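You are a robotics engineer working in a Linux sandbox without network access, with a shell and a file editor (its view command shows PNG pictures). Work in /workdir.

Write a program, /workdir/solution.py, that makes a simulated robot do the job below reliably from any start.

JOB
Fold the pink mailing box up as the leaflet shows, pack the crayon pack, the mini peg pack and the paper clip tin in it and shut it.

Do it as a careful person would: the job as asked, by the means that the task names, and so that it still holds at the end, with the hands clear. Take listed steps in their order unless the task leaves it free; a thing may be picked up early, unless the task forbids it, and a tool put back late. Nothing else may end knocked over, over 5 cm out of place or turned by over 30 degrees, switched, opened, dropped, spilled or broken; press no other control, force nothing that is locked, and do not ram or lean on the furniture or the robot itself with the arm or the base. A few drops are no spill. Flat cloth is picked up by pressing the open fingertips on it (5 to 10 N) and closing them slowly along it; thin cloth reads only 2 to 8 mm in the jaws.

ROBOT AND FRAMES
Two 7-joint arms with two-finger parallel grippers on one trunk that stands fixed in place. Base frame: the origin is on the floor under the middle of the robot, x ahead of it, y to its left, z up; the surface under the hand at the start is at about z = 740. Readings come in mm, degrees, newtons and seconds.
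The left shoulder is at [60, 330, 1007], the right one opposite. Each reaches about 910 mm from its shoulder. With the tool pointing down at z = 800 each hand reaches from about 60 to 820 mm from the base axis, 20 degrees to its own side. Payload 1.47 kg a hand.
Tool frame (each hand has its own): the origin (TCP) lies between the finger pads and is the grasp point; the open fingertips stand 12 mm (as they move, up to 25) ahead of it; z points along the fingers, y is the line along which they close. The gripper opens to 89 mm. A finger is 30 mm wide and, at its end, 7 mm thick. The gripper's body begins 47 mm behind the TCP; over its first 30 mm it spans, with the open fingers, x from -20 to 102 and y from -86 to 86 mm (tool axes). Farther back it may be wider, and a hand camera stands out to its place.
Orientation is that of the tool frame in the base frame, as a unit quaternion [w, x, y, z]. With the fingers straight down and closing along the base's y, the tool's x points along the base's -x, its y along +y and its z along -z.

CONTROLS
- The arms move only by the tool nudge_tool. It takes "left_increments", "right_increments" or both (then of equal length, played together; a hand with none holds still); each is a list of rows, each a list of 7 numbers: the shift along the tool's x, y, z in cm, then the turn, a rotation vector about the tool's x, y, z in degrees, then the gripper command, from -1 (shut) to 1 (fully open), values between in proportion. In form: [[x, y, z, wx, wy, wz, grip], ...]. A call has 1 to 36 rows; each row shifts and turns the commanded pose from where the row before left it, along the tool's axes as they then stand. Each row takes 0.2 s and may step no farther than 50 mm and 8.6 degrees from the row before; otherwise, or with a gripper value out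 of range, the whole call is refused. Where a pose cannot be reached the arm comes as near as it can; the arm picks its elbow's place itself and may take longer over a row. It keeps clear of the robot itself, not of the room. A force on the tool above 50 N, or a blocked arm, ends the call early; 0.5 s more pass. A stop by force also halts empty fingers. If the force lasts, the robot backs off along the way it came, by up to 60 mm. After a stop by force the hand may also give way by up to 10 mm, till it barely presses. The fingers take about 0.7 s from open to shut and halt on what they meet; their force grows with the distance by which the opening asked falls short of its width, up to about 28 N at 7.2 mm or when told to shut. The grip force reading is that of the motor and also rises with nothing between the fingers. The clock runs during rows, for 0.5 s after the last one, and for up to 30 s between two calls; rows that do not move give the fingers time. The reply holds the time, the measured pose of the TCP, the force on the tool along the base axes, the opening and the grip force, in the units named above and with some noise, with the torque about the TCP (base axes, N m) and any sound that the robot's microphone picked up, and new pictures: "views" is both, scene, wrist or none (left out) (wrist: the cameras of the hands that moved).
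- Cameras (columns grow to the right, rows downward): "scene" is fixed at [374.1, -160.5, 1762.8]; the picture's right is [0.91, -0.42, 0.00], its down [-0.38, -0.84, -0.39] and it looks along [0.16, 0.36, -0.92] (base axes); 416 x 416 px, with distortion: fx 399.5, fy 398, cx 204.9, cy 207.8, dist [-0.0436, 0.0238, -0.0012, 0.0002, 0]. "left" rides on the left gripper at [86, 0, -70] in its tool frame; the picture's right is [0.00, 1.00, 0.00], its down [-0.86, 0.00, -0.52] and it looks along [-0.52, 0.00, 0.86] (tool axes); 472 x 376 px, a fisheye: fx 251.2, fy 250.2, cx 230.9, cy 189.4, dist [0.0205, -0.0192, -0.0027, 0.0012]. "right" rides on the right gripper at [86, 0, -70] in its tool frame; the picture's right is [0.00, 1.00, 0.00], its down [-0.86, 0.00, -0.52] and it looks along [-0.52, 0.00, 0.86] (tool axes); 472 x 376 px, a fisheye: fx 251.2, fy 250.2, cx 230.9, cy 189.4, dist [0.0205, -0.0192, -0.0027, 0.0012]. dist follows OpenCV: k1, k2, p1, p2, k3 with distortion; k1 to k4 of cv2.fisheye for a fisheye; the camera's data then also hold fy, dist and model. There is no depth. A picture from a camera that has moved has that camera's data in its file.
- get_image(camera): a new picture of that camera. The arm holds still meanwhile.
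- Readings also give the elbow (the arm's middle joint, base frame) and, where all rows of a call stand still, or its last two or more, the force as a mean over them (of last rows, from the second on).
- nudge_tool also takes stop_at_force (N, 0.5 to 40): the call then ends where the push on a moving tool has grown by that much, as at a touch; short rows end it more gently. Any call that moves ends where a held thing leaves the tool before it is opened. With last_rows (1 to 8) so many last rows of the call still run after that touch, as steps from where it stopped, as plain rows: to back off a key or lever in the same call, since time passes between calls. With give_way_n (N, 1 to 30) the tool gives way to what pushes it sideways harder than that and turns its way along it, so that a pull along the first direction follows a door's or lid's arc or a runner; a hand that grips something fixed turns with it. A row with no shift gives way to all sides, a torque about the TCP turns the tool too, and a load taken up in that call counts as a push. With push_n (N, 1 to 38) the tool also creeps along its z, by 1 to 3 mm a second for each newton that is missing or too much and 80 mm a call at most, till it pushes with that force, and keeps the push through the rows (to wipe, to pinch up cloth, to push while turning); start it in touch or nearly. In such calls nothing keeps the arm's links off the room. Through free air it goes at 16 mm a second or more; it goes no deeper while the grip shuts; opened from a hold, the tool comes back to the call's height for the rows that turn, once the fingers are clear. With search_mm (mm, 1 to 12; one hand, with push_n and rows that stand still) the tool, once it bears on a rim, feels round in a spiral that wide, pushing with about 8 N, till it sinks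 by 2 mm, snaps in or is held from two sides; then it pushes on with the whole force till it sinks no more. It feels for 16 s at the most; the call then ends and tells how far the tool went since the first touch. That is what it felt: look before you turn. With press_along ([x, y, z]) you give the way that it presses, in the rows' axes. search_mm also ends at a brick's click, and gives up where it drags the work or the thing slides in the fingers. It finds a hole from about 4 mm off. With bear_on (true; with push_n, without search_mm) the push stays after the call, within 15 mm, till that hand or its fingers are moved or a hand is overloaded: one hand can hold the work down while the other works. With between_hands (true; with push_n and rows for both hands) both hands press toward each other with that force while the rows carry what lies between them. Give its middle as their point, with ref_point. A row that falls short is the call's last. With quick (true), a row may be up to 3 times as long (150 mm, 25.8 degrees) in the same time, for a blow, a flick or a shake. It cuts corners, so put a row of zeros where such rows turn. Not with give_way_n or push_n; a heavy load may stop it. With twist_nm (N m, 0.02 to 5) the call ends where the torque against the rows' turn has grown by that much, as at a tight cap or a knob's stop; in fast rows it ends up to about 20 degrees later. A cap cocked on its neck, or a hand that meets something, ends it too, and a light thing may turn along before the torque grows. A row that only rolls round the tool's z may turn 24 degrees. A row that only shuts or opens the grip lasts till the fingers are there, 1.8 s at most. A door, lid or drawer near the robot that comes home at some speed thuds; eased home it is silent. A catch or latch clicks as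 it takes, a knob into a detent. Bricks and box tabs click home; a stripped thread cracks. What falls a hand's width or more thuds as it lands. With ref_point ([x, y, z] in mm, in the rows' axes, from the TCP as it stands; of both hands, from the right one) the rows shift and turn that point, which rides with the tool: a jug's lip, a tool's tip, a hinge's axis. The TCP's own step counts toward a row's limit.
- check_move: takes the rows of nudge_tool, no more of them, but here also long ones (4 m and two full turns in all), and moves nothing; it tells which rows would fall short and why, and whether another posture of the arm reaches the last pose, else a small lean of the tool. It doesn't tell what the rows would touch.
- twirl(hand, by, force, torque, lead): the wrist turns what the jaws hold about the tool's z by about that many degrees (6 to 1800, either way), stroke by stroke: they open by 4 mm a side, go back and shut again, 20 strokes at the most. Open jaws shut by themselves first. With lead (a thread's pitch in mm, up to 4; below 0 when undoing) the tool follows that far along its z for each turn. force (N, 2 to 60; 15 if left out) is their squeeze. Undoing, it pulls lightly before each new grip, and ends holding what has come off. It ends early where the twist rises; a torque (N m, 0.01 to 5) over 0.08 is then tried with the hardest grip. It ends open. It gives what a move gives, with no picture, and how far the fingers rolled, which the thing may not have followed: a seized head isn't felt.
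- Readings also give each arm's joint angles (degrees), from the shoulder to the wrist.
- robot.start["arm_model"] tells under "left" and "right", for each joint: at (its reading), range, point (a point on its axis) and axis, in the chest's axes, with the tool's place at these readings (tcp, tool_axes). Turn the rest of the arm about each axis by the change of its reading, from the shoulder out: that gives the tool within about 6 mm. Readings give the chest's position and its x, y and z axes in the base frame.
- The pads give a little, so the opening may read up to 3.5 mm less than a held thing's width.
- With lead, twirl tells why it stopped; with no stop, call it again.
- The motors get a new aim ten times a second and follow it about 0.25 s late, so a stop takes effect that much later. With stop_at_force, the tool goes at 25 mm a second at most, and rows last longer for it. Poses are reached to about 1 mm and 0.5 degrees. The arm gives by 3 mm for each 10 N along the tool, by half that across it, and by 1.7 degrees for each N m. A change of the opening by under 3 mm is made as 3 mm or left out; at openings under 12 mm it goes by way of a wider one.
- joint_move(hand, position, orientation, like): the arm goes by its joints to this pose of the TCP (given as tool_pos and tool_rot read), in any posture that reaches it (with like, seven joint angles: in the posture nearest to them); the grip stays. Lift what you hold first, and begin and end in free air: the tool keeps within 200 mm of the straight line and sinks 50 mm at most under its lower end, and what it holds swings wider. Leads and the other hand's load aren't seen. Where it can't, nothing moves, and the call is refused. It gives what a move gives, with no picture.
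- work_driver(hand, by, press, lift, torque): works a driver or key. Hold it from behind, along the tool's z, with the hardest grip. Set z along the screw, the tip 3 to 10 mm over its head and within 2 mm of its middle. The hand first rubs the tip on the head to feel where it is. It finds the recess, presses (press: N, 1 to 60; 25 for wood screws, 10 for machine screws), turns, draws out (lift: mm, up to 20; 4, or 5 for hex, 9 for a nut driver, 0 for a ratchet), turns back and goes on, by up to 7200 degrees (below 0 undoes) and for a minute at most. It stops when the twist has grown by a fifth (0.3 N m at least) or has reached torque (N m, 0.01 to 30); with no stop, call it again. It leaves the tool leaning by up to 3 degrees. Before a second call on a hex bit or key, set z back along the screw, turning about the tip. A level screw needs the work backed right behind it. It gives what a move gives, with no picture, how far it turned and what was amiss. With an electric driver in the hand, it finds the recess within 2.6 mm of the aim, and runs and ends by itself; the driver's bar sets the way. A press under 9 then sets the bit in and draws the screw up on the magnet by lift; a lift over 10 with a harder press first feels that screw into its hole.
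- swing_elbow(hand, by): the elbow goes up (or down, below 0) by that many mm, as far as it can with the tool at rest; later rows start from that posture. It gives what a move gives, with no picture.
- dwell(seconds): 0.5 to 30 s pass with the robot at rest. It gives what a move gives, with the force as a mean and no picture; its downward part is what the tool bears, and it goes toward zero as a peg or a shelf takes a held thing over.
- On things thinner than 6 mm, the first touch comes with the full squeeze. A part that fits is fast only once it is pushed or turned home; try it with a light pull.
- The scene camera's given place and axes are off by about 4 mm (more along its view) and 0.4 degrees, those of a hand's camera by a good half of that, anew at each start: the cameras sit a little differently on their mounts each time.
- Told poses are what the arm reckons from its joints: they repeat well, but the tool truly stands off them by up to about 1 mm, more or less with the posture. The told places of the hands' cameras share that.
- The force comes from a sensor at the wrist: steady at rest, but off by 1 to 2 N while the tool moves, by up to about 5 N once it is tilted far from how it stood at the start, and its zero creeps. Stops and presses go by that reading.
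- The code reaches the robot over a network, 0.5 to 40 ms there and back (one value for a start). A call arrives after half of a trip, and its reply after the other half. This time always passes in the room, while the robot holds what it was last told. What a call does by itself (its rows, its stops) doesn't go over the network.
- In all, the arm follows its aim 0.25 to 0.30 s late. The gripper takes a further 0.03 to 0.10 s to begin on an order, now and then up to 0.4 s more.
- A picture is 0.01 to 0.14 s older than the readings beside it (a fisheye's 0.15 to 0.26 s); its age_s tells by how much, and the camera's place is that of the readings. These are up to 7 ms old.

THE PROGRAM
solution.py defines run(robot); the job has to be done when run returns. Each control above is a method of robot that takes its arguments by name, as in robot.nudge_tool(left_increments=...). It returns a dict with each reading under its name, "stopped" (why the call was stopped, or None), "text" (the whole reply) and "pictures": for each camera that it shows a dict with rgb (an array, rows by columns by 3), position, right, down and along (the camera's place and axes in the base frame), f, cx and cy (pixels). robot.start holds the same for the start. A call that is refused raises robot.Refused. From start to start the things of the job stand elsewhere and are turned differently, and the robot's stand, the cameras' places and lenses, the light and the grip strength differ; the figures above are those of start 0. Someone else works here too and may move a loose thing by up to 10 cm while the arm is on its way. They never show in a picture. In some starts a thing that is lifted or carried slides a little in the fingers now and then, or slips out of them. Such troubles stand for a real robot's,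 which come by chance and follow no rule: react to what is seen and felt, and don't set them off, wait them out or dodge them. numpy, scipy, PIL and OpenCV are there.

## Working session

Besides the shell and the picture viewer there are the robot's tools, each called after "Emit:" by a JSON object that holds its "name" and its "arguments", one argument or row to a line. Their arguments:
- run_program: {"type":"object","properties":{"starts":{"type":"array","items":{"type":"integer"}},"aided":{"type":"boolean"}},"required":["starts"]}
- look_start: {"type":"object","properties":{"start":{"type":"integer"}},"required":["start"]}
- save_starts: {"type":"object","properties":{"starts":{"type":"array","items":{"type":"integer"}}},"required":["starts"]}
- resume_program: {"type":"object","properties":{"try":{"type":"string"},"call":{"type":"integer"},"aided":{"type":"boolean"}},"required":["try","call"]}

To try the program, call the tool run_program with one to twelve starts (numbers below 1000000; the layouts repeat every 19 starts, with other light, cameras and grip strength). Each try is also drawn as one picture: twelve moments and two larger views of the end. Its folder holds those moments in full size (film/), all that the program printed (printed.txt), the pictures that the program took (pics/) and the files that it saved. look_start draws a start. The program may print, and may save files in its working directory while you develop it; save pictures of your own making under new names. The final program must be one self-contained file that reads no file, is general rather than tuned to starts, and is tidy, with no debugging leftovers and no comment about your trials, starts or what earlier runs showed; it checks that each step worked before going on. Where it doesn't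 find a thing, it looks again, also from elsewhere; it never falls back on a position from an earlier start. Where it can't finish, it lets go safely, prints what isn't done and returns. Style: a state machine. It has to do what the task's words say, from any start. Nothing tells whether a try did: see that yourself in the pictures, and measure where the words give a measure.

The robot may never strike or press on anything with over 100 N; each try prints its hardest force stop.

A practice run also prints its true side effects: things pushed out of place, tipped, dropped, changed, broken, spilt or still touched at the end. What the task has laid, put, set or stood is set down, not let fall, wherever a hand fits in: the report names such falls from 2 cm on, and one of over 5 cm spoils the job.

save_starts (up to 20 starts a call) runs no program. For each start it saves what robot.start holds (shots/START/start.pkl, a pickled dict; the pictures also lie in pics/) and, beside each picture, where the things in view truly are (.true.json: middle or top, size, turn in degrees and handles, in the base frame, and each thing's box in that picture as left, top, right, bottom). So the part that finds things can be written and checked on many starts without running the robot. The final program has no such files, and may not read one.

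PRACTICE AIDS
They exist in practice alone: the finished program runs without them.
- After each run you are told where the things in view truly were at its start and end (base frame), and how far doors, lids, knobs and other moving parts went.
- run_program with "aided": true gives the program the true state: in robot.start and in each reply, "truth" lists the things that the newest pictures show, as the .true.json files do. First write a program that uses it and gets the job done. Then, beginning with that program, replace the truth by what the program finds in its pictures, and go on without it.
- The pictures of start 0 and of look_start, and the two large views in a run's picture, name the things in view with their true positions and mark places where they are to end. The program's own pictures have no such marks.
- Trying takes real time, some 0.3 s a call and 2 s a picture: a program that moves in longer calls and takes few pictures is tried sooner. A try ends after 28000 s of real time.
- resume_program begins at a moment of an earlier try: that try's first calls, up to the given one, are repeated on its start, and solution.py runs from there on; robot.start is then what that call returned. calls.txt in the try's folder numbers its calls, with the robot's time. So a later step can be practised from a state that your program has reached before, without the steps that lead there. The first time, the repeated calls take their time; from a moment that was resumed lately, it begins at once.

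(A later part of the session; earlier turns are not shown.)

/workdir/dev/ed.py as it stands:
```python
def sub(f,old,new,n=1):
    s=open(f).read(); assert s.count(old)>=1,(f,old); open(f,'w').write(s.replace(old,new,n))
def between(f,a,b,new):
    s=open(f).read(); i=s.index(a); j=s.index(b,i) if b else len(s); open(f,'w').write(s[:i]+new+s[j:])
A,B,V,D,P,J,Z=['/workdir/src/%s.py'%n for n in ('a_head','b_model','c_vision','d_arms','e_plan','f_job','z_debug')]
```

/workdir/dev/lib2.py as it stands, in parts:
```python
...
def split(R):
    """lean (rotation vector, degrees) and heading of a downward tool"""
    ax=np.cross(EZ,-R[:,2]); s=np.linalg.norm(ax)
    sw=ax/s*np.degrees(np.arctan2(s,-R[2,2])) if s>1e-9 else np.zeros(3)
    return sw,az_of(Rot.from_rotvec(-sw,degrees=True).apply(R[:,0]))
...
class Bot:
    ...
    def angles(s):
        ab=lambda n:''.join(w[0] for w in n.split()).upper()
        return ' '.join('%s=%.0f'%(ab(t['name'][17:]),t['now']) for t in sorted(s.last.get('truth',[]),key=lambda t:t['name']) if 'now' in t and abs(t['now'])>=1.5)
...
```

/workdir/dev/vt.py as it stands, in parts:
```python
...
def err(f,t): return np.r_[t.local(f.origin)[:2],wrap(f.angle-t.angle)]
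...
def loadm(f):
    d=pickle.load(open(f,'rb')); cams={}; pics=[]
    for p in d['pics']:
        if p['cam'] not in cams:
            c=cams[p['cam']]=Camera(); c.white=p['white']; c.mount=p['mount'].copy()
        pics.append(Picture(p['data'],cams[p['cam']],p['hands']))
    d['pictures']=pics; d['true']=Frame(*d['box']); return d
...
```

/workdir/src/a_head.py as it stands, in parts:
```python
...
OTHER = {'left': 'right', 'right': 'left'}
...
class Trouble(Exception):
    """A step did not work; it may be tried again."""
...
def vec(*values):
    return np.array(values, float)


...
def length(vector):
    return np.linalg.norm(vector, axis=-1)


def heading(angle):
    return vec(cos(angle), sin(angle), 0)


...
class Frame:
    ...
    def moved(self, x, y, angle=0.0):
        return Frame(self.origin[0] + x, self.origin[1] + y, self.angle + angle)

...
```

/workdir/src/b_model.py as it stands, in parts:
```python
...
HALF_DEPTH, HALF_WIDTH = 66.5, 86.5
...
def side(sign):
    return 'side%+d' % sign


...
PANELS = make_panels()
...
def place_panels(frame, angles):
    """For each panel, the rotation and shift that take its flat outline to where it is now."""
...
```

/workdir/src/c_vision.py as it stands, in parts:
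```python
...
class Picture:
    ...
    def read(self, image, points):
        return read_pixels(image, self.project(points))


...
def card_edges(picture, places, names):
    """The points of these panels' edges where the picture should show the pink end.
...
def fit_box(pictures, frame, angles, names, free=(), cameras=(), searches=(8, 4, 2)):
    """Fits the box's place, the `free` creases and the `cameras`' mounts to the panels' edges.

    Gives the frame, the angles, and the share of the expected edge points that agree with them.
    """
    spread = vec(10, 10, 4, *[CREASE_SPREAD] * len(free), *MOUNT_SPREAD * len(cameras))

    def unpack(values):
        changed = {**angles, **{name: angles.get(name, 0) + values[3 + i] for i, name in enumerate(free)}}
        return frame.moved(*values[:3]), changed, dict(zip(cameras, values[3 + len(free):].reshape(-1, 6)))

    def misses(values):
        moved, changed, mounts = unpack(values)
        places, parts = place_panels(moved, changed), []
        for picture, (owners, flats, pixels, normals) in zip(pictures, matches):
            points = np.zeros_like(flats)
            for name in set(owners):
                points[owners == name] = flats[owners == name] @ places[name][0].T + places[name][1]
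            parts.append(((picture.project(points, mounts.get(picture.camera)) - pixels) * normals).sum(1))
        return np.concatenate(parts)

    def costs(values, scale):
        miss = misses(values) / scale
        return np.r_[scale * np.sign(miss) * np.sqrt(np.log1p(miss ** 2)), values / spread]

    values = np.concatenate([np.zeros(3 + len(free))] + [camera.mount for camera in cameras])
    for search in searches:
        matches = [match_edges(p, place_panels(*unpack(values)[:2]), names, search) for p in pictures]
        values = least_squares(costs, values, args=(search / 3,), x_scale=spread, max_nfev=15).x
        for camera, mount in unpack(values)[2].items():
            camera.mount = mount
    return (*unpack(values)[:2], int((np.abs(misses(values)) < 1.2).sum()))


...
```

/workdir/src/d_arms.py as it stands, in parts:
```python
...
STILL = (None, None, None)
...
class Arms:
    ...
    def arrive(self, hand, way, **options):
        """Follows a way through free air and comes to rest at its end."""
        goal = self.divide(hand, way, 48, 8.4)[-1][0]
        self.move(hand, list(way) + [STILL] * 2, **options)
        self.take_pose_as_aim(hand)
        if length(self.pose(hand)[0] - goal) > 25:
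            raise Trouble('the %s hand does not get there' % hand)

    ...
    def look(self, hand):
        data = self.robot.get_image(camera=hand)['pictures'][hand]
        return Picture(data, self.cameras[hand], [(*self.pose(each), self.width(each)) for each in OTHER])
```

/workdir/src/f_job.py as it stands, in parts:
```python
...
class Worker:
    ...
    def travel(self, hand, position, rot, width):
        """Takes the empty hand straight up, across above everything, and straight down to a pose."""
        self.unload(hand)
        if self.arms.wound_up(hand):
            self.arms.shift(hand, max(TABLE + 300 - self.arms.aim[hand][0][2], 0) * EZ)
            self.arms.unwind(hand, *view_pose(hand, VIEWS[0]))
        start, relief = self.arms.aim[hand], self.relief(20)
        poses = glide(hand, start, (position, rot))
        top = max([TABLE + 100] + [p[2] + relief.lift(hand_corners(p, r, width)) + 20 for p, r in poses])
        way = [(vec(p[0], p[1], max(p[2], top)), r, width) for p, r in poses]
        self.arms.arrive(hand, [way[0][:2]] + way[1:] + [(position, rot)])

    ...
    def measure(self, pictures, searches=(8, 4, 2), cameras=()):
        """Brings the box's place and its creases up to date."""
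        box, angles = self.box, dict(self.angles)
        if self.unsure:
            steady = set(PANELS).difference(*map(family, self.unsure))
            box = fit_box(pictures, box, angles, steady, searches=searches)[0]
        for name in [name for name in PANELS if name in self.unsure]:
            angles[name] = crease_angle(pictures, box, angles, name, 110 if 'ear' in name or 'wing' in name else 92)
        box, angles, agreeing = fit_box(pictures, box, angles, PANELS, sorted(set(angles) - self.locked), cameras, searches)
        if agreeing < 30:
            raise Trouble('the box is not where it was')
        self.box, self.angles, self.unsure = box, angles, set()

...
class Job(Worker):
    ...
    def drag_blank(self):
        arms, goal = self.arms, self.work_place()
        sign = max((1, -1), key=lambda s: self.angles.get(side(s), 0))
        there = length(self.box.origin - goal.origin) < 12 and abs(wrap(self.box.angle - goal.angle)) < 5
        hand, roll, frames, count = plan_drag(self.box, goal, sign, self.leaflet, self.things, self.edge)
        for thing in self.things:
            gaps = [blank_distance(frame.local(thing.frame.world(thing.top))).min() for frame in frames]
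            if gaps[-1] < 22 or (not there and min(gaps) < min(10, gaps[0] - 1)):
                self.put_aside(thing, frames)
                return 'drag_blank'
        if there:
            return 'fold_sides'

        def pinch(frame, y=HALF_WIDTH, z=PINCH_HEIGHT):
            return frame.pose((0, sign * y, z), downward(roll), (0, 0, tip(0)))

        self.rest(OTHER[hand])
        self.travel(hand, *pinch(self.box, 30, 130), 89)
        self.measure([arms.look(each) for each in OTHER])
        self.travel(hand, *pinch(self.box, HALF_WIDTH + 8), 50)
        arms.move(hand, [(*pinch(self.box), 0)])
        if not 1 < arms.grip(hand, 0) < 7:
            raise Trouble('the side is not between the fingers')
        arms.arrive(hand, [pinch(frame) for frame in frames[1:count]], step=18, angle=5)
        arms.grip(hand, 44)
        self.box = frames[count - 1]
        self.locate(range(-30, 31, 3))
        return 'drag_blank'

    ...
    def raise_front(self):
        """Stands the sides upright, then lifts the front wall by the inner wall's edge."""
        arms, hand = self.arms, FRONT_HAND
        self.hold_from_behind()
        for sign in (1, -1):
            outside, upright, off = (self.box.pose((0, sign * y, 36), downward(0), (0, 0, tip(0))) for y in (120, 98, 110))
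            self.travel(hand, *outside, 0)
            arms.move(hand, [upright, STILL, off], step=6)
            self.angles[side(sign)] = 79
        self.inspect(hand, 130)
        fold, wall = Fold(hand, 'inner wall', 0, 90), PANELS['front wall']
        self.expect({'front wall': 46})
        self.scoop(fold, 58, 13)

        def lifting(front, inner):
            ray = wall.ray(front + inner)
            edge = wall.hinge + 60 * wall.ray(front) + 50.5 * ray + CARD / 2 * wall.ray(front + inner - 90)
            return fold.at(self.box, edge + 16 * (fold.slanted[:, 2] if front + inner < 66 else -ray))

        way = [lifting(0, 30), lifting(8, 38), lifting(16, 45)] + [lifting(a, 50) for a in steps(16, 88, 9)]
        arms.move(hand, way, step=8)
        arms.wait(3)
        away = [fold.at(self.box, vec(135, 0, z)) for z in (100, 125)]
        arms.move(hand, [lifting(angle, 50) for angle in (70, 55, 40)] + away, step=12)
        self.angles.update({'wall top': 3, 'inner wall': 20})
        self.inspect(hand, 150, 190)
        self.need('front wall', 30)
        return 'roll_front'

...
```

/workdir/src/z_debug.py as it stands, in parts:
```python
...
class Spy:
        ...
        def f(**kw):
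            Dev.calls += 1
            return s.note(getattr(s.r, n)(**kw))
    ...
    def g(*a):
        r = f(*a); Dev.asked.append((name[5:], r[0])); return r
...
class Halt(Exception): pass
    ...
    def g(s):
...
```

Emit:
{"name": "resume_program", "arguments": {
  "try": "078_start23",
  "call": 161,
  "aided": true
}}

```text
start 23: the program ran to its end; ended at 616 s after 145 calls; force stops 0; side effects: none; picture: runs/079_start23/film.png
truly, at the start (base frame, mm): pink mailing box middle [529.0, 113.0, 741.0], turned 58.0 degrees; crayon pack middle [619.0, -254.0, 748.0], turned -44.0 degrees; pink mailing box inside top [527.0, 114.0, 743.0], turned 58.0 degrees; mini peg pack middle [781.0, 269.0, 748.0], turned -28.0 degrees; paper clip tin middle [505.0, -256.0, 748.0], turned 33.0 degrees; pink mailing box right back ear middle [509.0, 258.0, 741.0], turned to 0.0 degrees (shut 90.0, open 0.0); pink mailing box right lid wing middle [425.0, 296.0, 741.0], turned to 0.0 degrees (shut 90.0, open 0.0); pink mailing box back wall middle [449.0, 162.0, 741.0], turned to -0.0 degrees (shut 90.0, open 0.0); pink mailing box lid middle [374.0, 208.0, 741.0], turned to -0.0 degrees (shut 90.0, open 0.0); pink mailing box right side middle [588.0, 209.0, 741.0], turned to -0.0 degrees (shut 90.0, open 0.0); pink mailing box lid flap middle [303.0, 251.0, 741.0], turned to 0.0 degrees (shut 90.0, open 0.0); pink mailing box left lid wing middle [318.0, 123.0, 741.0], turned to 0.0 degrees (shut 90.0, open 0.0); pink mailing box left back ear middle [391.0, 65.0, 741.0], turned to 0.0 degrees (shut 90.0, open 0.0); pink mailing box right front ear middle [667.0, 161.0, 741.0], turned to -0.0 degrees (shut 90.0, open 0.0); pink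 mailing box front wall middle [608.0, 64.0, 741.0], turned to -0.0 degrees (shut 90.0, open 0.0); pink mailing box left side middle [469.0, 16.0, 741.0], turned to -0.0 degrees (shut 90.0, open 0.0)
truly, at the end (base frame, mm): pink mailing box middle [480.0, -43.0, 741.0], turned -1.0 degrees; crayon pack middle [619.0, -254.0, 748.0], turned -44.0 degrees; pink mailing box inside top [481.0, -41.0, 743.0], turned -1.0 degrees; mini peg pack middle [781.0, 269.0, 748.0], turned -28.0 degrees; paper clip tin middle [503.0, -282.0, 748.0], turned 32.0 degrees; pink mailing box wall top middle [479.0, -106.0, 795.0], turned to 78.7 degrees (shut 90.0, open 0.0); pink mailing box right side middle [567.0, -45.0, 768.0], turned to 90.6 degrees (shut 90.0, open 0.0); pink mailing box inner wall middle [479.0, -103.0, 770.0], turned to 100.4 degrees (shut 90.0, open 0.0); pink mailing box front wall middle [479.0, -110.0, 768.0], turned to 89.6 degrees (shut 90.0, open 0.0); pink mailing box right back ear middle [539.0, 20.0, 768.0], turned to 89.2 degrees (shut 90.0, open 0.0); pink mailing box left front ear middle [421.0, -105.0, 769.0], turned to 89.6 degrees (shut 90.0, open 0.0); pink mailing box right lid wing middle [565.0, 107.0, 825.0], turned to 92.6 degrees (shut 90.0, open 0.0); pink mailing box back wall middle [482.0, 46.0, 757.0], turned to 34.7 degrees (shut 90.0, open 0.0); pink mailing box lid flap middle [485.0, 172.0, 864.0], turned to 45.0 degrees (shut 90.0, open 0.0); pink mailing box left back ear middle [424.0, 22.0, 769.0], turned to 88.9 degrees (shut 90.0, open 0.0); pink mailing box left side middle [393.0, -41.0, 768.0], turned to 88.7 degrees (shut 90.0, open 0.0)
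truly, parts that move: pink mailing box right back ear turns from 90 (shut) to 0 (open) degrees: 0 at the start, -0.7 to 156.7 on the way, 89.2 at the end; pink mailing box right lid wing turns from 90 (shut) to 0 (open) degrees: 0 at the start, 0 to 157.9 on the way, 92.6 at the end; pink mailing box back wall turns from 90 (shut) to 0 (open) degrees: -0 at the start, -1.4 to 34.8 on the way, 34.7 at the end; pink mailing box lid turns from 90 (shut) to 0 (open) degrees: -0 at the start, -0.2 to 10.3 on the way, 0.3 at the end; pink mailing box right side turns from 90 (shut) to 0 (open) degrees: -0 at the start, -0 to 134.6 on the way, 90.6 at the end; pink mailing box lid flap turns from 90 (shut) to 0 (open) degrees: 0 at the start, 0 to 88.1 on the way, 45 at the end; pink mailing box left lid wing turns from 90 (shut) to 0 (open) degrees: 0 at the start, 0 to 160.7 on the way, 94.5 at the end; pink mailing box left back ear turns from 90 (shut) to 0 (open) degrees: 0 at the start, -4.1 to 156.1 on the way, 88.9 at the end
306 END pack t=615 S+=91 S-=89 FE+=90 FE-=90 BE+=89 BE-=89 W+=93 W-=94 F=45 BW=35 FW=90 WT=79 IW=100
```

```bash
cd /workdir; sed -E 's/ +/ /g; s/S\+=.*IW=[0-9]+//' runs/079_start23/log.txt | awk '$1<=176 || !/ J /' | cut -c1-170 | head -42
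```

```text
0 J l [ 36 6 -6 122 1 50 118] tcp [470 88 889] elbow [ 131 284 1292]
0 J r [ 9 19 18 133 31 21 87] tcp [471 -85 770] elbow [ 199 -289 1266]
161 == raise_front t=344 S+=66 S-=69 FE+=86 FE-=85 BE+=91 BE-=91
163 J r [ -4 -18 2 136 0 62 67] tcp [ 430 -340 961] elbow [ 17 -325 1301]
164 J l [ 29 20 5 125 44 26 85] tcp [469 2 796] elbow [ 188 252 1264]
171 m01 err [-0.8 0. 0.4] moved [1. 2.6] -0.2 
172 J r [ 15 38 16 93 -12 50 126] tcp [591 -42 800] elbow [ 269 -258 1207]
174 J r [ 20 6 23 140 -4 33 138] tcp [352 -42 800] elbow [ 130 -281 1291]
178 m02 err [ 0.8 -0.9 1. ] moved [1.3 1.5] -0.5 
182 scoop IW 9.5
193 m03 err [ 0.5 2. -0.2] moved [-0.5 1.5] -1.1 FW 45/45 
193 == roll_front t=403 
207 r [66. 37.7 49.2] off 7 F [ 4.4 -3.1 13.3] w 15.2 
208 r [67.4 38. 47.7] off 6 F [ 4.3 -1.9 10.7] w 12.4 
208 == lock_front t=432 
215 r [67.6 39.6 43.7] off 9 F [ 4.7 -1.1 7.8] w 9.6 
216 heard: click, click
224 m04 err [-0.2 0.8 -0. ] moved [ 2.3 -0.7] -0.2 FW 88/90 
224 == fold_wings t=463 
232 m05 err [-0.6 -1.4 -0.4] moved [-2.5 2. ] -0.0 
236 scoop W+ 7.6
247 m06 err [-0.4 -1.6 -0.6] moved [0.1 3.5] 1.1 W+ 95/93 
251 scoop W- 7.0
262 m07 err [-0.2 -0.4 -0.4] moved [ 0. -0.5] -0.5 W- 99/95 
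266 scoop F 8.5
277 m08 err [-2. -1. -0.7] moved [0.1 0.4] 0.4 F 48/45 
277 == raise_back t=562 
279 r [-130.6 -7.3 37.6] off 23 F [0.4 0.1 0.5] w 0.0 
279 [42, 32, 0, 109, 28, 28, 110] reach 179 
286 m09 err [ 0.1 1.3 -0.1] moved [ 4.9 -2.9] 1.0 
289 m10 err [ 0.1 1.1 -0. ] moved [ 0. -1.2] 0.1 BE+ 89/89 BE- 88/88 
292 m11 err [ 0.4 1. -0.1] moved [-0.4 -0.8] 0.1 
306 m12 err [-0.4 0.7 0.1] moved [-1.7 0.1] 0.1 BW 35/35 
306 END pack t=615 
```

```bash
cd /workdir; cat > /tmp/e.py <<'E'
exec(open('/workdir/dev/ed.py').read())
sub(J,"self.arms.arrive(hand, [way[0][:2]] + way[1:] + [(position, rot)])","pause = [STILL] * max(2, 7 - len(way))\n        self.arms.arrive(hand, [way[0][:2]] + way[1:] + pause + [(position, rot)])")
sub(J,"for y in (120, 98, 110))","for y in (128, 98, 110))")
sub(J,'''            raise Trouble('the side is not between the fingers')''','''            self.unsure.add(side(sign))
            raise Trouble('the side is not between the fingers')''')
sub(J,'''        self.measure([arms.look(each) for each in OTHER])
        self.travel(hand, *pinch(self.box, HALF_WIDTH + 8), 50)''','''        self.measure([arms.look(each) for each in OTHER])
        if self.angles[side(sign)] < 55:
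            return 'fold_first_side'
        self.travel(hand, *pinch(self.box, HALF_WIDTH + 8), 50)''')
between(V,"    Gives the frame, the angles, and the share",'    spread = vec(10, 10, 4','''    Gives the frame, the angles, and how many edge points of each picture agree with them.
    """
''')
sub(V,"        return np.concatenate(parts)\n","        return parts\n")
sub(V,"miss = misses(values) / scale","miss = np.concatenate(misses(values)) / scale")
sub(V,"int((np.abs(misses(values)) < 1.2).sum()))","np.array([(np.abs(part) < 1.2).sum() for part in misses(values)]))")
sub(J,"if agreeing < 30:","if agreeing.sum() < 30:")
E
python3 /tmp/e.py; cat > dev/mv.py <<'E'
exec(open('/workdir/dev/vt.py').read())
from multiprocessing import Pool
def one(f):
    d=loadm(f); P=d['pictures']; rng=np.random.default_rng(abs(hash(f[-14:]))%1000); out=[]
    ang={n:v for n,v in d['angles'].items() if abs(v)>3 or n in d['before'][1]}
    S=d['args'][0][0] if d['args'][0] else d['args'][1].get('searches',(8,4,2))
    for k in range(3):
        r=0 if k==0 else rng.uniform(10,40) if k==1 else rng.uniform(40,100)
        fr=d['true'].moved(*(r*heading(rng.uniform(0,360)))[:2], 0 if k==0 else rng.uniform(-8,8))
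        b,a,n=fit_box(P,fr,ang,PANELS,sorted(set(ang)-d['locked']),(),S)
        ex=np.array([len(card_edges(p,place_panels(b,a),PANELS)[0]) for p in P]); e=err(b,d['true'])
        out.append((r,max(length(e[:2]),2*abs(e[2])),n.sum(),n.sum()/max(ex.sum(),1)))
    return f.split('runs/')[1][:-4],d['state'],np.array(out)
if __name__=='__main__':
    fs=sorted(sum([glob.glob('/workdir/runs/'+p+'/m*.pkl') for p in sys.argv[1].split(',')],[]))
    R=Pool(2).map(one,fs); pickle.dump(R,open('/tmp/mv.pkl','wb')); np.set_printoptions(precision=2)
    for st in dict.fromkeys(r[1] for r in R):
        A=np.array([r[2] for r in R if r[1]==st]); g=A[:,0]; w=A[:,1:].reshape(-1,4); w=w[w[:,1]>7]
        print('%-16s n=%3d good: cnt min %3d share min %.2f med %.2f | wrong %3d: >=30 %3d share'%(st,len(A),g[:,2].min(),g[:,3].min(),np.median(g[:,3]),len(w),(w[:,2]>=30).sum()), np.percentile(w[:,3],[50,90,100]) if len(w) else '')
E
time python3 dev/mv.py '078*'
```

```text
survey           n=  6 good: cnt min 179 share min 0.24 med 0.33 | wrong   9: >=30   7 share [0.07 0.13 0.19]
calibrate        n=  6 good: cnt min 231 share min 0.20 med 0.27 | wrong   7: >=30   6 share [0.05 0.15 0.17]
fold_first_side  n= 18 good: cnt min  73 share min 0.27 med 0.57 | wrong  23: >=30   4 share [0.05 0.11 0.15]
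drag_blank       n= 12 good: cnt min  85 share min 0.38 med 0.56 | wrong  16: >=30   4 share [0.04 0.22 0.4 ]
fold_sides       n= 12 good: cnt min  46 share min 0.38 med 0.51 | wrong  20: >=30   2 share [0.06 0.2  0.25]
fold_front_ears  n= 18 good: cnt min  44 share min 0.41 med 0.48 | wrong  31: >=30   0 share [0.06 0.12 0.21]
fold_back_ears   n= 18 good: cnt min  64 share min 0.36 med 0.41 | wrong  33: >=30   0 share [0.04 0.08 0.16]
raise_front      n= 19 good: cnt min  53 share min 0.38 med 0.53 | wrong  35: >=30   1 share [0.06 0.15 0.21]
lock_front       n=  6 good: cnt min 165 share min 0.54 med 0.70 | wrong   6: >=30   3 share [0.09 0.2  0.22]
fold_wings       n= 26 good: cnt min  38 share min 0.33 med 0.45 | wrong  44: >=30   3 share [0.05 0.17 0.38]
raise_back       n= 27 good: cnt min  97 share min 0.57 med 0.65 | wrong  44: >=30  12 share [0.12 0.25 0.37]
lower_lid        n= 12 good: cnt min  71 share min 0.60 med 0.70 | wrong  19: >=30   8 share [0.13 0.3  0.46]
tuck_flap        n=  6 good: cnt min  54 share min 0.61 med 0.71 | wrong  11: >=30   4 share [0.21 0.4  0.44]
press_lid        n=  6 good: cnt min  69 share min 0.51 med 0.69 | wrong  12: >=30   3 share [0.1  0.28 0.38]
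recover          n=  3 good: cnt min 178 share min 0.52 med 0.67 | wrong   3: >=30   0 share [0.01 0.07 0.08]
real	1m39.208s
user	3m13.351s
sys	0m0.679s
```

```bash
cd /workdir && wc -l src/*.py && cat mk.py | head -80 && ls dev | head -50
```

```text
  115 src/a_head.py
  197 src/b_model.py
  321 src/c_vision.py
  120 src/d_arms.py
  197 src/e_plan.py
  804 src/f_job.py
  157 src/z_debug.py
 1911 total
#!/usr/bin/env python3
"""mk.py [final] [KEY=value ...] [resume=run/sNNN] [extra=file]"""
import sys,pickle,py_compile,re
src=''.join(open('/workdir/src/%s.py'%f).read().rstrip('\n')+'\n\n\n' for f in ('a_head','b_model','c_vision','d_arms','e_plan','f_job')).rstrip('\n')+'\n'
if 'final' not in sys.argv:
    o=dict(CHEAT=0,DUMP=1,GAPS=1,VERBOSE=0,JOINTS=0,STOP_AT=None,HALT_ON_TROUBLE=0,RESUME=None); extra=''
    for a in sys.argv[1:]:
        k,v=a.split('=',1)
        if k=='resume': o['RESUME']=pickle.load(open('/workdir/runs/%s.pkl'%v,'rb'))
        elif k=='extra': extra+=open('/workdir/dev/'+v).read()
        else: o[k]=int(v) if v.isdigit() else v
    o['STATES']=sorted(set(re.findall(r"return '(\w+)'",src))-{'left'}|{'survey','recover'})
    src+=''.join('%s = %s\n'%(k,re.sub(r'np\.float64\(([^)]*)\)',r'\1',repr(v))) for k,v in o.items())+extra+open('/workdir/src/z_debug.py').read()
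open('/workdir/solution.py','w').write(src); py_compile.compile('/workdir/solution.py',doraise=True); import runpy; runpy.run_path('/workdir/solution.py'); print('built',len(src.split('\n')))
cam.py
clear.py
d1.py
e10.py
e11.py
e12.py
e13.py
e14.py
e15.py
e16.py
e17.py
e7.py
e8.py
e9.py
ed.py
fb.py
fold2.py
kin.py
lay.py
lg.sh
lib0.py
lib1.py
lib2.py
lid.py
lid2.py
lid3.py
lp.sh
ls.sh
mk.sh
mv.py
old
pp.py
pt.py
t.py
td.py
td2.py
te.py
te2.py
th.py
tl.py
tv.py
util.py
v1.py
v2.py
v3.py
vc.py
ve.py
vm.py
vo.py
vt.py
```

```bash
cd /workdir && cat src/a_head.py src/b_model.py
```

```text
"""Fold the pink mailing box as its leaflet shows, pack three things in it and shut it.

Lengths are in mm, angles in degrees, forces in newtons. In the box's own frame the origin lies on
the table under the middle of the bottom, x points to the front wall, y across the box and z up.
The box is first dragged to a work place where its front points to the robot's right, so that the
right hand works at the front and the left hand at the lid. One hand always holds the card down
while the other one folds; creases are bent past their aim, because the card springs back.
"""
from collections import Counter
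from contextlib import suppress
from itertools import product

import cv2
import numpy as np
from scipy.ndimage import maximum_filter1d
from scipy.optimize import least_squares
from scipy.spatial import KDTree
from scipy.spatial.transform import Rotation

TABLE = 740.0
EX, EY, EZ = np.eye(3)
OTHER = {'left': 'right', 'right': 'left'}
SIDE = {'left': 1, 'right': -1}
SHOULDER = {hand: np.array([60.0, 330 * sign, 1007]) for hand, sign in SIDE.items()}
WRIST = 247.0
PLATFORM_EDGE, ROOM_WIDTH = 180.0, 520.0
FRONT_HAND, BACK_HAND = 'right', 'left'
WORK_ANGLE = -90.0


class Trouble(Exception):
    """A step did not work; it may be tried again."""


# ------------------------------------------------------------------------------------- geometry

def vec(*values):
    return np.array(values, float)


def sin(angle):
    return np.sin(np.radians(angle))


def cos(angle):
    return np.cos(np.radians(angle))


def wrap(angle, period=360):
    return (angle + period / 2) % period - period / 2


def length(vector):
    return np.linalg.norm(vector, axis=-1)


def heading(angle):
    return vec(cos(angle), sin(angle), 0)


def azimuth(vector):
    return float(np.degrees(np.arctan2(vector[1], vector[0])))


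def turn(rotation_vector):
    return Rotation.from_rotvec(np.radians(rotation_vector)).as_matrix()


def turn_between(first, second):
    """The rotation vector from one orientation to another, in the axes of the first."""
    return np.degrees(Rotation.from_matrix(first.T @ second).as_rotvec())


def downward(roll, toward=0.0, lean=0.0):
    """A tool that points down with its camera at azimuth `roll`, its wrist leaning `toward`."""
    return turn(lean * heading(toward + 90)) @ turn(roll * EZ) @ np.diag([1.0, -1.0, -1.0])


def lean_and_roll(rot):
    """Splits a downward tool's orientation into a lean (rotation vector) and a roll."""
    axis = np.cross(EZ, -rot[:, 2])
    lean = axis / (length(axis) + 1e-12) * np.degrees(np.arctan2(length(axis), -rot[2, 2]))
    return lean, azimuth(turn(-lean) @ rot[:, 0])


def steps(first, last, size):
    """Even steps of at most `size` from `first` (left out) to `last`."""
    return np.linspace(first, last, int(np.ceil(abs(last - first) / size - 1e-9)) + 1)[1:]


def grid(xs, ys, z):
    x, y = np.meshgrid(xs, ys, indexing='ij')
    return np.stack([x, y, np.full(x.shape, float(z))], -1)


class Frame:
    """A place and a heading on the table."""

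    def __init__(self, x, y, angle):
        self.origin, self.angle, self.axes = vec(x, y, TABLE), float(angle), turn(angle * EZ)

    def world(self, points):
        return np.asarray(points, float) @ self.axes.T + self.origin

    def local(self, points):
        return (np.asarray(points, float) - self.origin) @ self.axes

    def moved(self, x, y, angle=0.0):
        return Frame(self.origin[0] + x, self.origin[1] + y, self.angle + angle)

    def pose(self, point, rot, spot=(0, 0, 0)):
        """The tool pose that puts `spot` (tool axes) at `point`, both `point` and `rot` local."""
        return self.world(vec(*point) - rot @ vec(*spot)), self.axes @ rot


# --------------------------------------------------------------------------------------- models

CARD = 3.0
HALF_DEPTH, HALF_WIDTH = 66.5, 86.5
WALL, LID, FLAP, WING = 53.5, 122.0, 45.0, 44.6
EAR_HINGE, WING_HINGE = 63.5, 81.4
RIM = WALL + CARD
LID_HINGE = vec(-HALF_DEPTH, 0, WALL + CARD / 2)
SIDE_BEND, EAR_BEND, PINCH_HEIGHT = 142.0, {1: 150.0, -1: 160.0}, 20.0
SPRING = 0.58


class Panel:
    """One panel of the blank: its outline as it lies flat, and the crease that joins its parent."""

    def __init__(self, parent, hinge, out, outline):
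        self.parent, self.hinge, self.out = parent, vec(*hinge, CARD / 2), vec(*out, 0)
        self.outline = np.array([(x, y, CARD / 2) for x, y in outline])
        self.reach = float(np.max((self.outline - self.hinge) @ self.out))
        self.low, self.high = self.outline.min(0) - CARD / 2 * EZ, self.outline.max(0) + CARD / 2 * EZ
        points, normals = [], []
        for start, end in zip(self.outline, np.roll(self.outline, -1, 0)):
            count = int(round(length(end - start) / 7))
            normal = np.cross(end - start, EZ) / length(end - start)
            normal *= np.sign(normal @ (start - self.outline.mean(0)))
            points += [start + (end - start) * (i + 0.5) / count for i in range(count)]
            normals += [normal] * count
        self.points, self.normals = np.array(points), np.array(normals)
        face = grid(*[np.linspace(a, b, int((b - a) / 5) + 2) for a, b in zip(self.low[:2], self.high[:2])], CARD / 2)
        face = face.reshape(-1, 3)
        self.face = face[(((face[:, None] - self.points) * self.normals).sum(2) < 0.5).all(1)]
        self.cut = ~self.on_crease(self.points) if parent else np.zeros(len(points), bool)

    def on_crease(self, points):
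        return np.abs((points - self.hinge) @ self.out) < 0.6

    def ray(self, angle):
        """The direction from the crease to the free edge, at this fold angle."""
        return self.out * cos(angle) + EZ * sin(angle)


def side(sign):
    return 'side%+d' % sign


def ear(end, sign):
    return '%s ear%+d' % ('front' if end > 0 else 'back', sign)


def wing(sign):
    return 'wing%+d' % sign


def make_panels():
    def strip(parent, start, end, width, end_width):
        outline = [(start, width), (end, end_width), (end, -end_width), (start, -width)]
        return Panel(parent, (start, 0), (np.sign(end - start), 0), outline)

    panels = {'bottom': strip(None, -HALF_DEPTH, HALF_DEPTH, HALF_WIDTH, HALF_WIDTH),
              'front wall': strip('bottom', HALF_DEPTH, 120, 86.5, 86.5),
              'wall top': strip('front wall', 120, 126.5, 84, 84),
              'inner wall': strip('wall top', 126.5, 178, 83, 80),
              'back wall': strip('bottom', -HALF_DEPTH, -120, 86.5, 86.5),
              'lid': strip('back wall', -120, -242, WING_HINGE, WING_HINGE),
              'flap': strip('lid', -242, -242 - FLAP, 80, 70)}
    side_shape = [(-EAR_HINGE, HALF_WIDTH), (-EAR_HINGE, 138), (EAR_HINGE, 138), (EAR_HINGE, HALF_WIDTH)]
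    ear_shape = [(EAR_HINGE, 89.5), (EAR_HINGE, 136.5), (105, 136.5), (122, 127), (122, 89.5)]
    wing_shape = [(-124, WING_HINGE), (-127, 92), (-133, 101), (-145, 112), (-160, 120), (-175, 126),
                  (-220, 126), (-235, WING_HINGE)]
    for s in (1, -1):
        panels[side(s)] = Panel('bottom', (0, s * HALF_WIDTH), (0, s), [(x, s * y) for x, y in side_shape])
        panels[wing(s)] = Panel('lid', (0, s * WING_HINGE), (0, s), [(x, s * y) for x, y in wing_shape])
        for e in (1, -1):
            panels[ear(e, s)] = Panel(side(s), (e * EAR_HINGE, 0), (e, 0), [(e * x, s * y) for x, y in ear_shape])
    for panel in panels.values():
        if panel.parent:
            panels[panel.parent].cut &= ~panel.on_crease(panels[panel.parent].points)
    return panels


PANELS = make_panels()
BLANK_MIDDLE = vec(-55, 0, 0)
BLANK_PARTS = [(vec(-54.5, 0), vec(232.5, 87)), (vec(-56.5, 0), vec(178.5, 138))]


def family(name):
    """A panel and all that hang on it."""
    return [name] + [n for child, panel in PANELS.items() if panel.parent == name for n in family(child)]


def place_panels(frame, angles):
    """For each panel, the rotation and shift that take its flat outline to where it is now."""
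    places = {'bottom': (frame.axes, frame.origin)}
    for name, panel in PANELS.items():
        if panel.parent:
            rot, shift = places[panel.parent]
            if angles.get(name):
                folded = rot @ turn(angles[name] * np.cross(panel.out, EZ))
                rot, shift = folded, shift + (rot - folded) @ panel.hinge
            places[name] = rot, shift
    return places


def face_points(frame, angles):
    """Points all over the box's panels."""
    return np.vstack([PANELS[name].face @ rot.T + shift for name, (rot, shift) in place_panels(frame, angles).items()])


def tip(width):
    """How far the fingertips stand ahead of the TCP at this opening."""
    return float(np.interp(width, [0, 11, 22, 45, 67, 89], [24.4, 25, 25.1, 23.4, 19.5, 12.2]))


def hand_blocks(width):
    """The hand's outline as blocks in tool axes: (lower corner, upper corner) each."""
    half, end, knuckle = width / 2, tip(width), np.interp(width, [0, 44, 89], [53, 71, 86])
    link = (knuckle + half + 12) / 2
    return np.array([[(-15, half, end - 55), (15, half + 11.5, end)],
                     [(-15, -half - 11.5, end - 55), (15, -half, end)],
                     [(-13, half, -45), (13, link, -28)],
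                     [(-13, -link, -45), (13, -half, -28)],
                     [(-13, -knuckle, -62), (13, knuckle, -45)],
                     [(-22, -51, -100), (31, 51, -45)],
                     [(-36, -46, -155), (36, 46, -100)],
                     [(-56, -17, -118), (-30, 17, -82)],
                     [(-42, -42, -292), (42, 42, -155)],
                     [(36, -6, -125), (80, 6, -88)],
                     [(76, -17, -98), (110, 17, -66)]], float)


def hand_corners(position, rot, width):
    """Points all over the hand, in the base frame."""
    points = [np.stack(np.meshgrid(*[np.linspace(a, b, int((b - a) / 30) + 2) for a, b in block.T]), -1)
              .reshape(-1, 3) for block in hand_blocks(width)]
    return np.vstack(points) @ rot.T + position


def hand_gap(first, second):
    """The least distance between two hands, each given as (position, orientation, opening)."""
    gaps = []
    for one, (position, rot, width) in ((first, second), (second, first)):
        points, blocks = ((hand_corners(*one) - position) @ rot)[:, None], hand_blocks(width)
        outside = np.maximum(blocks[:, 0] - points, points - blocks[:, 1])
        gaps.append((length(np.maximum(outside, 0)) + np.minimum(outside.max(2), 0)).min())
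    return min(gaps)


def reach_left(hand, position, rot):
    """How much farther from its shoulder the arm could take this pose."""
    wrist = position - WRIST * rot[:, 2] - SHOULDER[hand]
    aside = length(wrist - (wrist @ rot[:, 2]) * rot[:, 2])
    return 649 - np.hypot(aside - 76, wrist @ rot[:, 2])


def blocked(eye, points, blocks):
    """Which sight lines from `eye` to `points` pass one of the blocks (rot, shift, low, high)."""
    hit = np.zeros(len(points), bool)
    for rot, shift, low, high in blocks:
        start, way = (eye - shift) @ rot, (points - eye) @ rot + 1e-9
        near, far = (low - start) / way, (high - start) / way
        enter, leave = np.minimum(near, far).max(1), np.maximum(near, far).min(1)
        hit |= (enter < leave) & (leave > 0) & (enter < 1)
    return hit


THING_HEIGHT = 16.0


class Thing:
    """A thing to pack: the sizes of its top and label, its colour, its place across the box, and
    the rolls of the hand with which it fits in beside the others.

    Once it has fallen it may lie any way up, and its top may be `raised` above where it lies flat.
    If it stays so after it was `tugged` at, it is `wedged` and has to be lifted out.
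    """

    def __init__(self, name, size, label, colour, berth, rolls):
        self.name, self.size, self.label, self.colour = name, size, label, colour
        self.berth, self.rolls = berth, rolls
        self.round = size[0] == size[1]
        self.radius = size[0] / 2 if self.round else np.hypot(*size) / 2
        self.frame, self.floor, self.raised = None, 0.0, 0.0
        self.fallen = self.tugged = self.wedged = self.packed = False
        top = grid(*[np.linspace(-extent / 2, extent / 2, int(extent / 5) + 2) for extent in size], THING_HEIGHT)
        self.top = top[length(top[..., :2]) < self.radius + 1]


# The leaflet is a board that leans back; its pink drawings lie at (across, up the slope) on it.
LEAFLET_WIDTH, LEAFLET_SLOPE, LEAFLET_DEPTH = 420.0, 54.0, 195.0
LEAFLET_DRAWINGS = [(-100, 52), (105, 48), (-153, 142), (-52, 142), (48, 142), (153, 145),
                    (-157, 228), (-55, 235), (50, 235), (155, 235)]
LEAFLET_BOARD = np.array([(x, y, x * np.tan(np.radians(LEAFLET_SLOPE)) + 5)
                          for x in np.arange(0, LEAFLET_DEPTH, 5) for y in np.arange(-210, 211, 5)])
LEAFLET_FOOTPRINT = np.array([(0, y, 0) for y in range(-210, 211, 30)]
                             + [(x, y, 0) for x in range(30, 200, 40) for y in (-210, 210)], float)
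```

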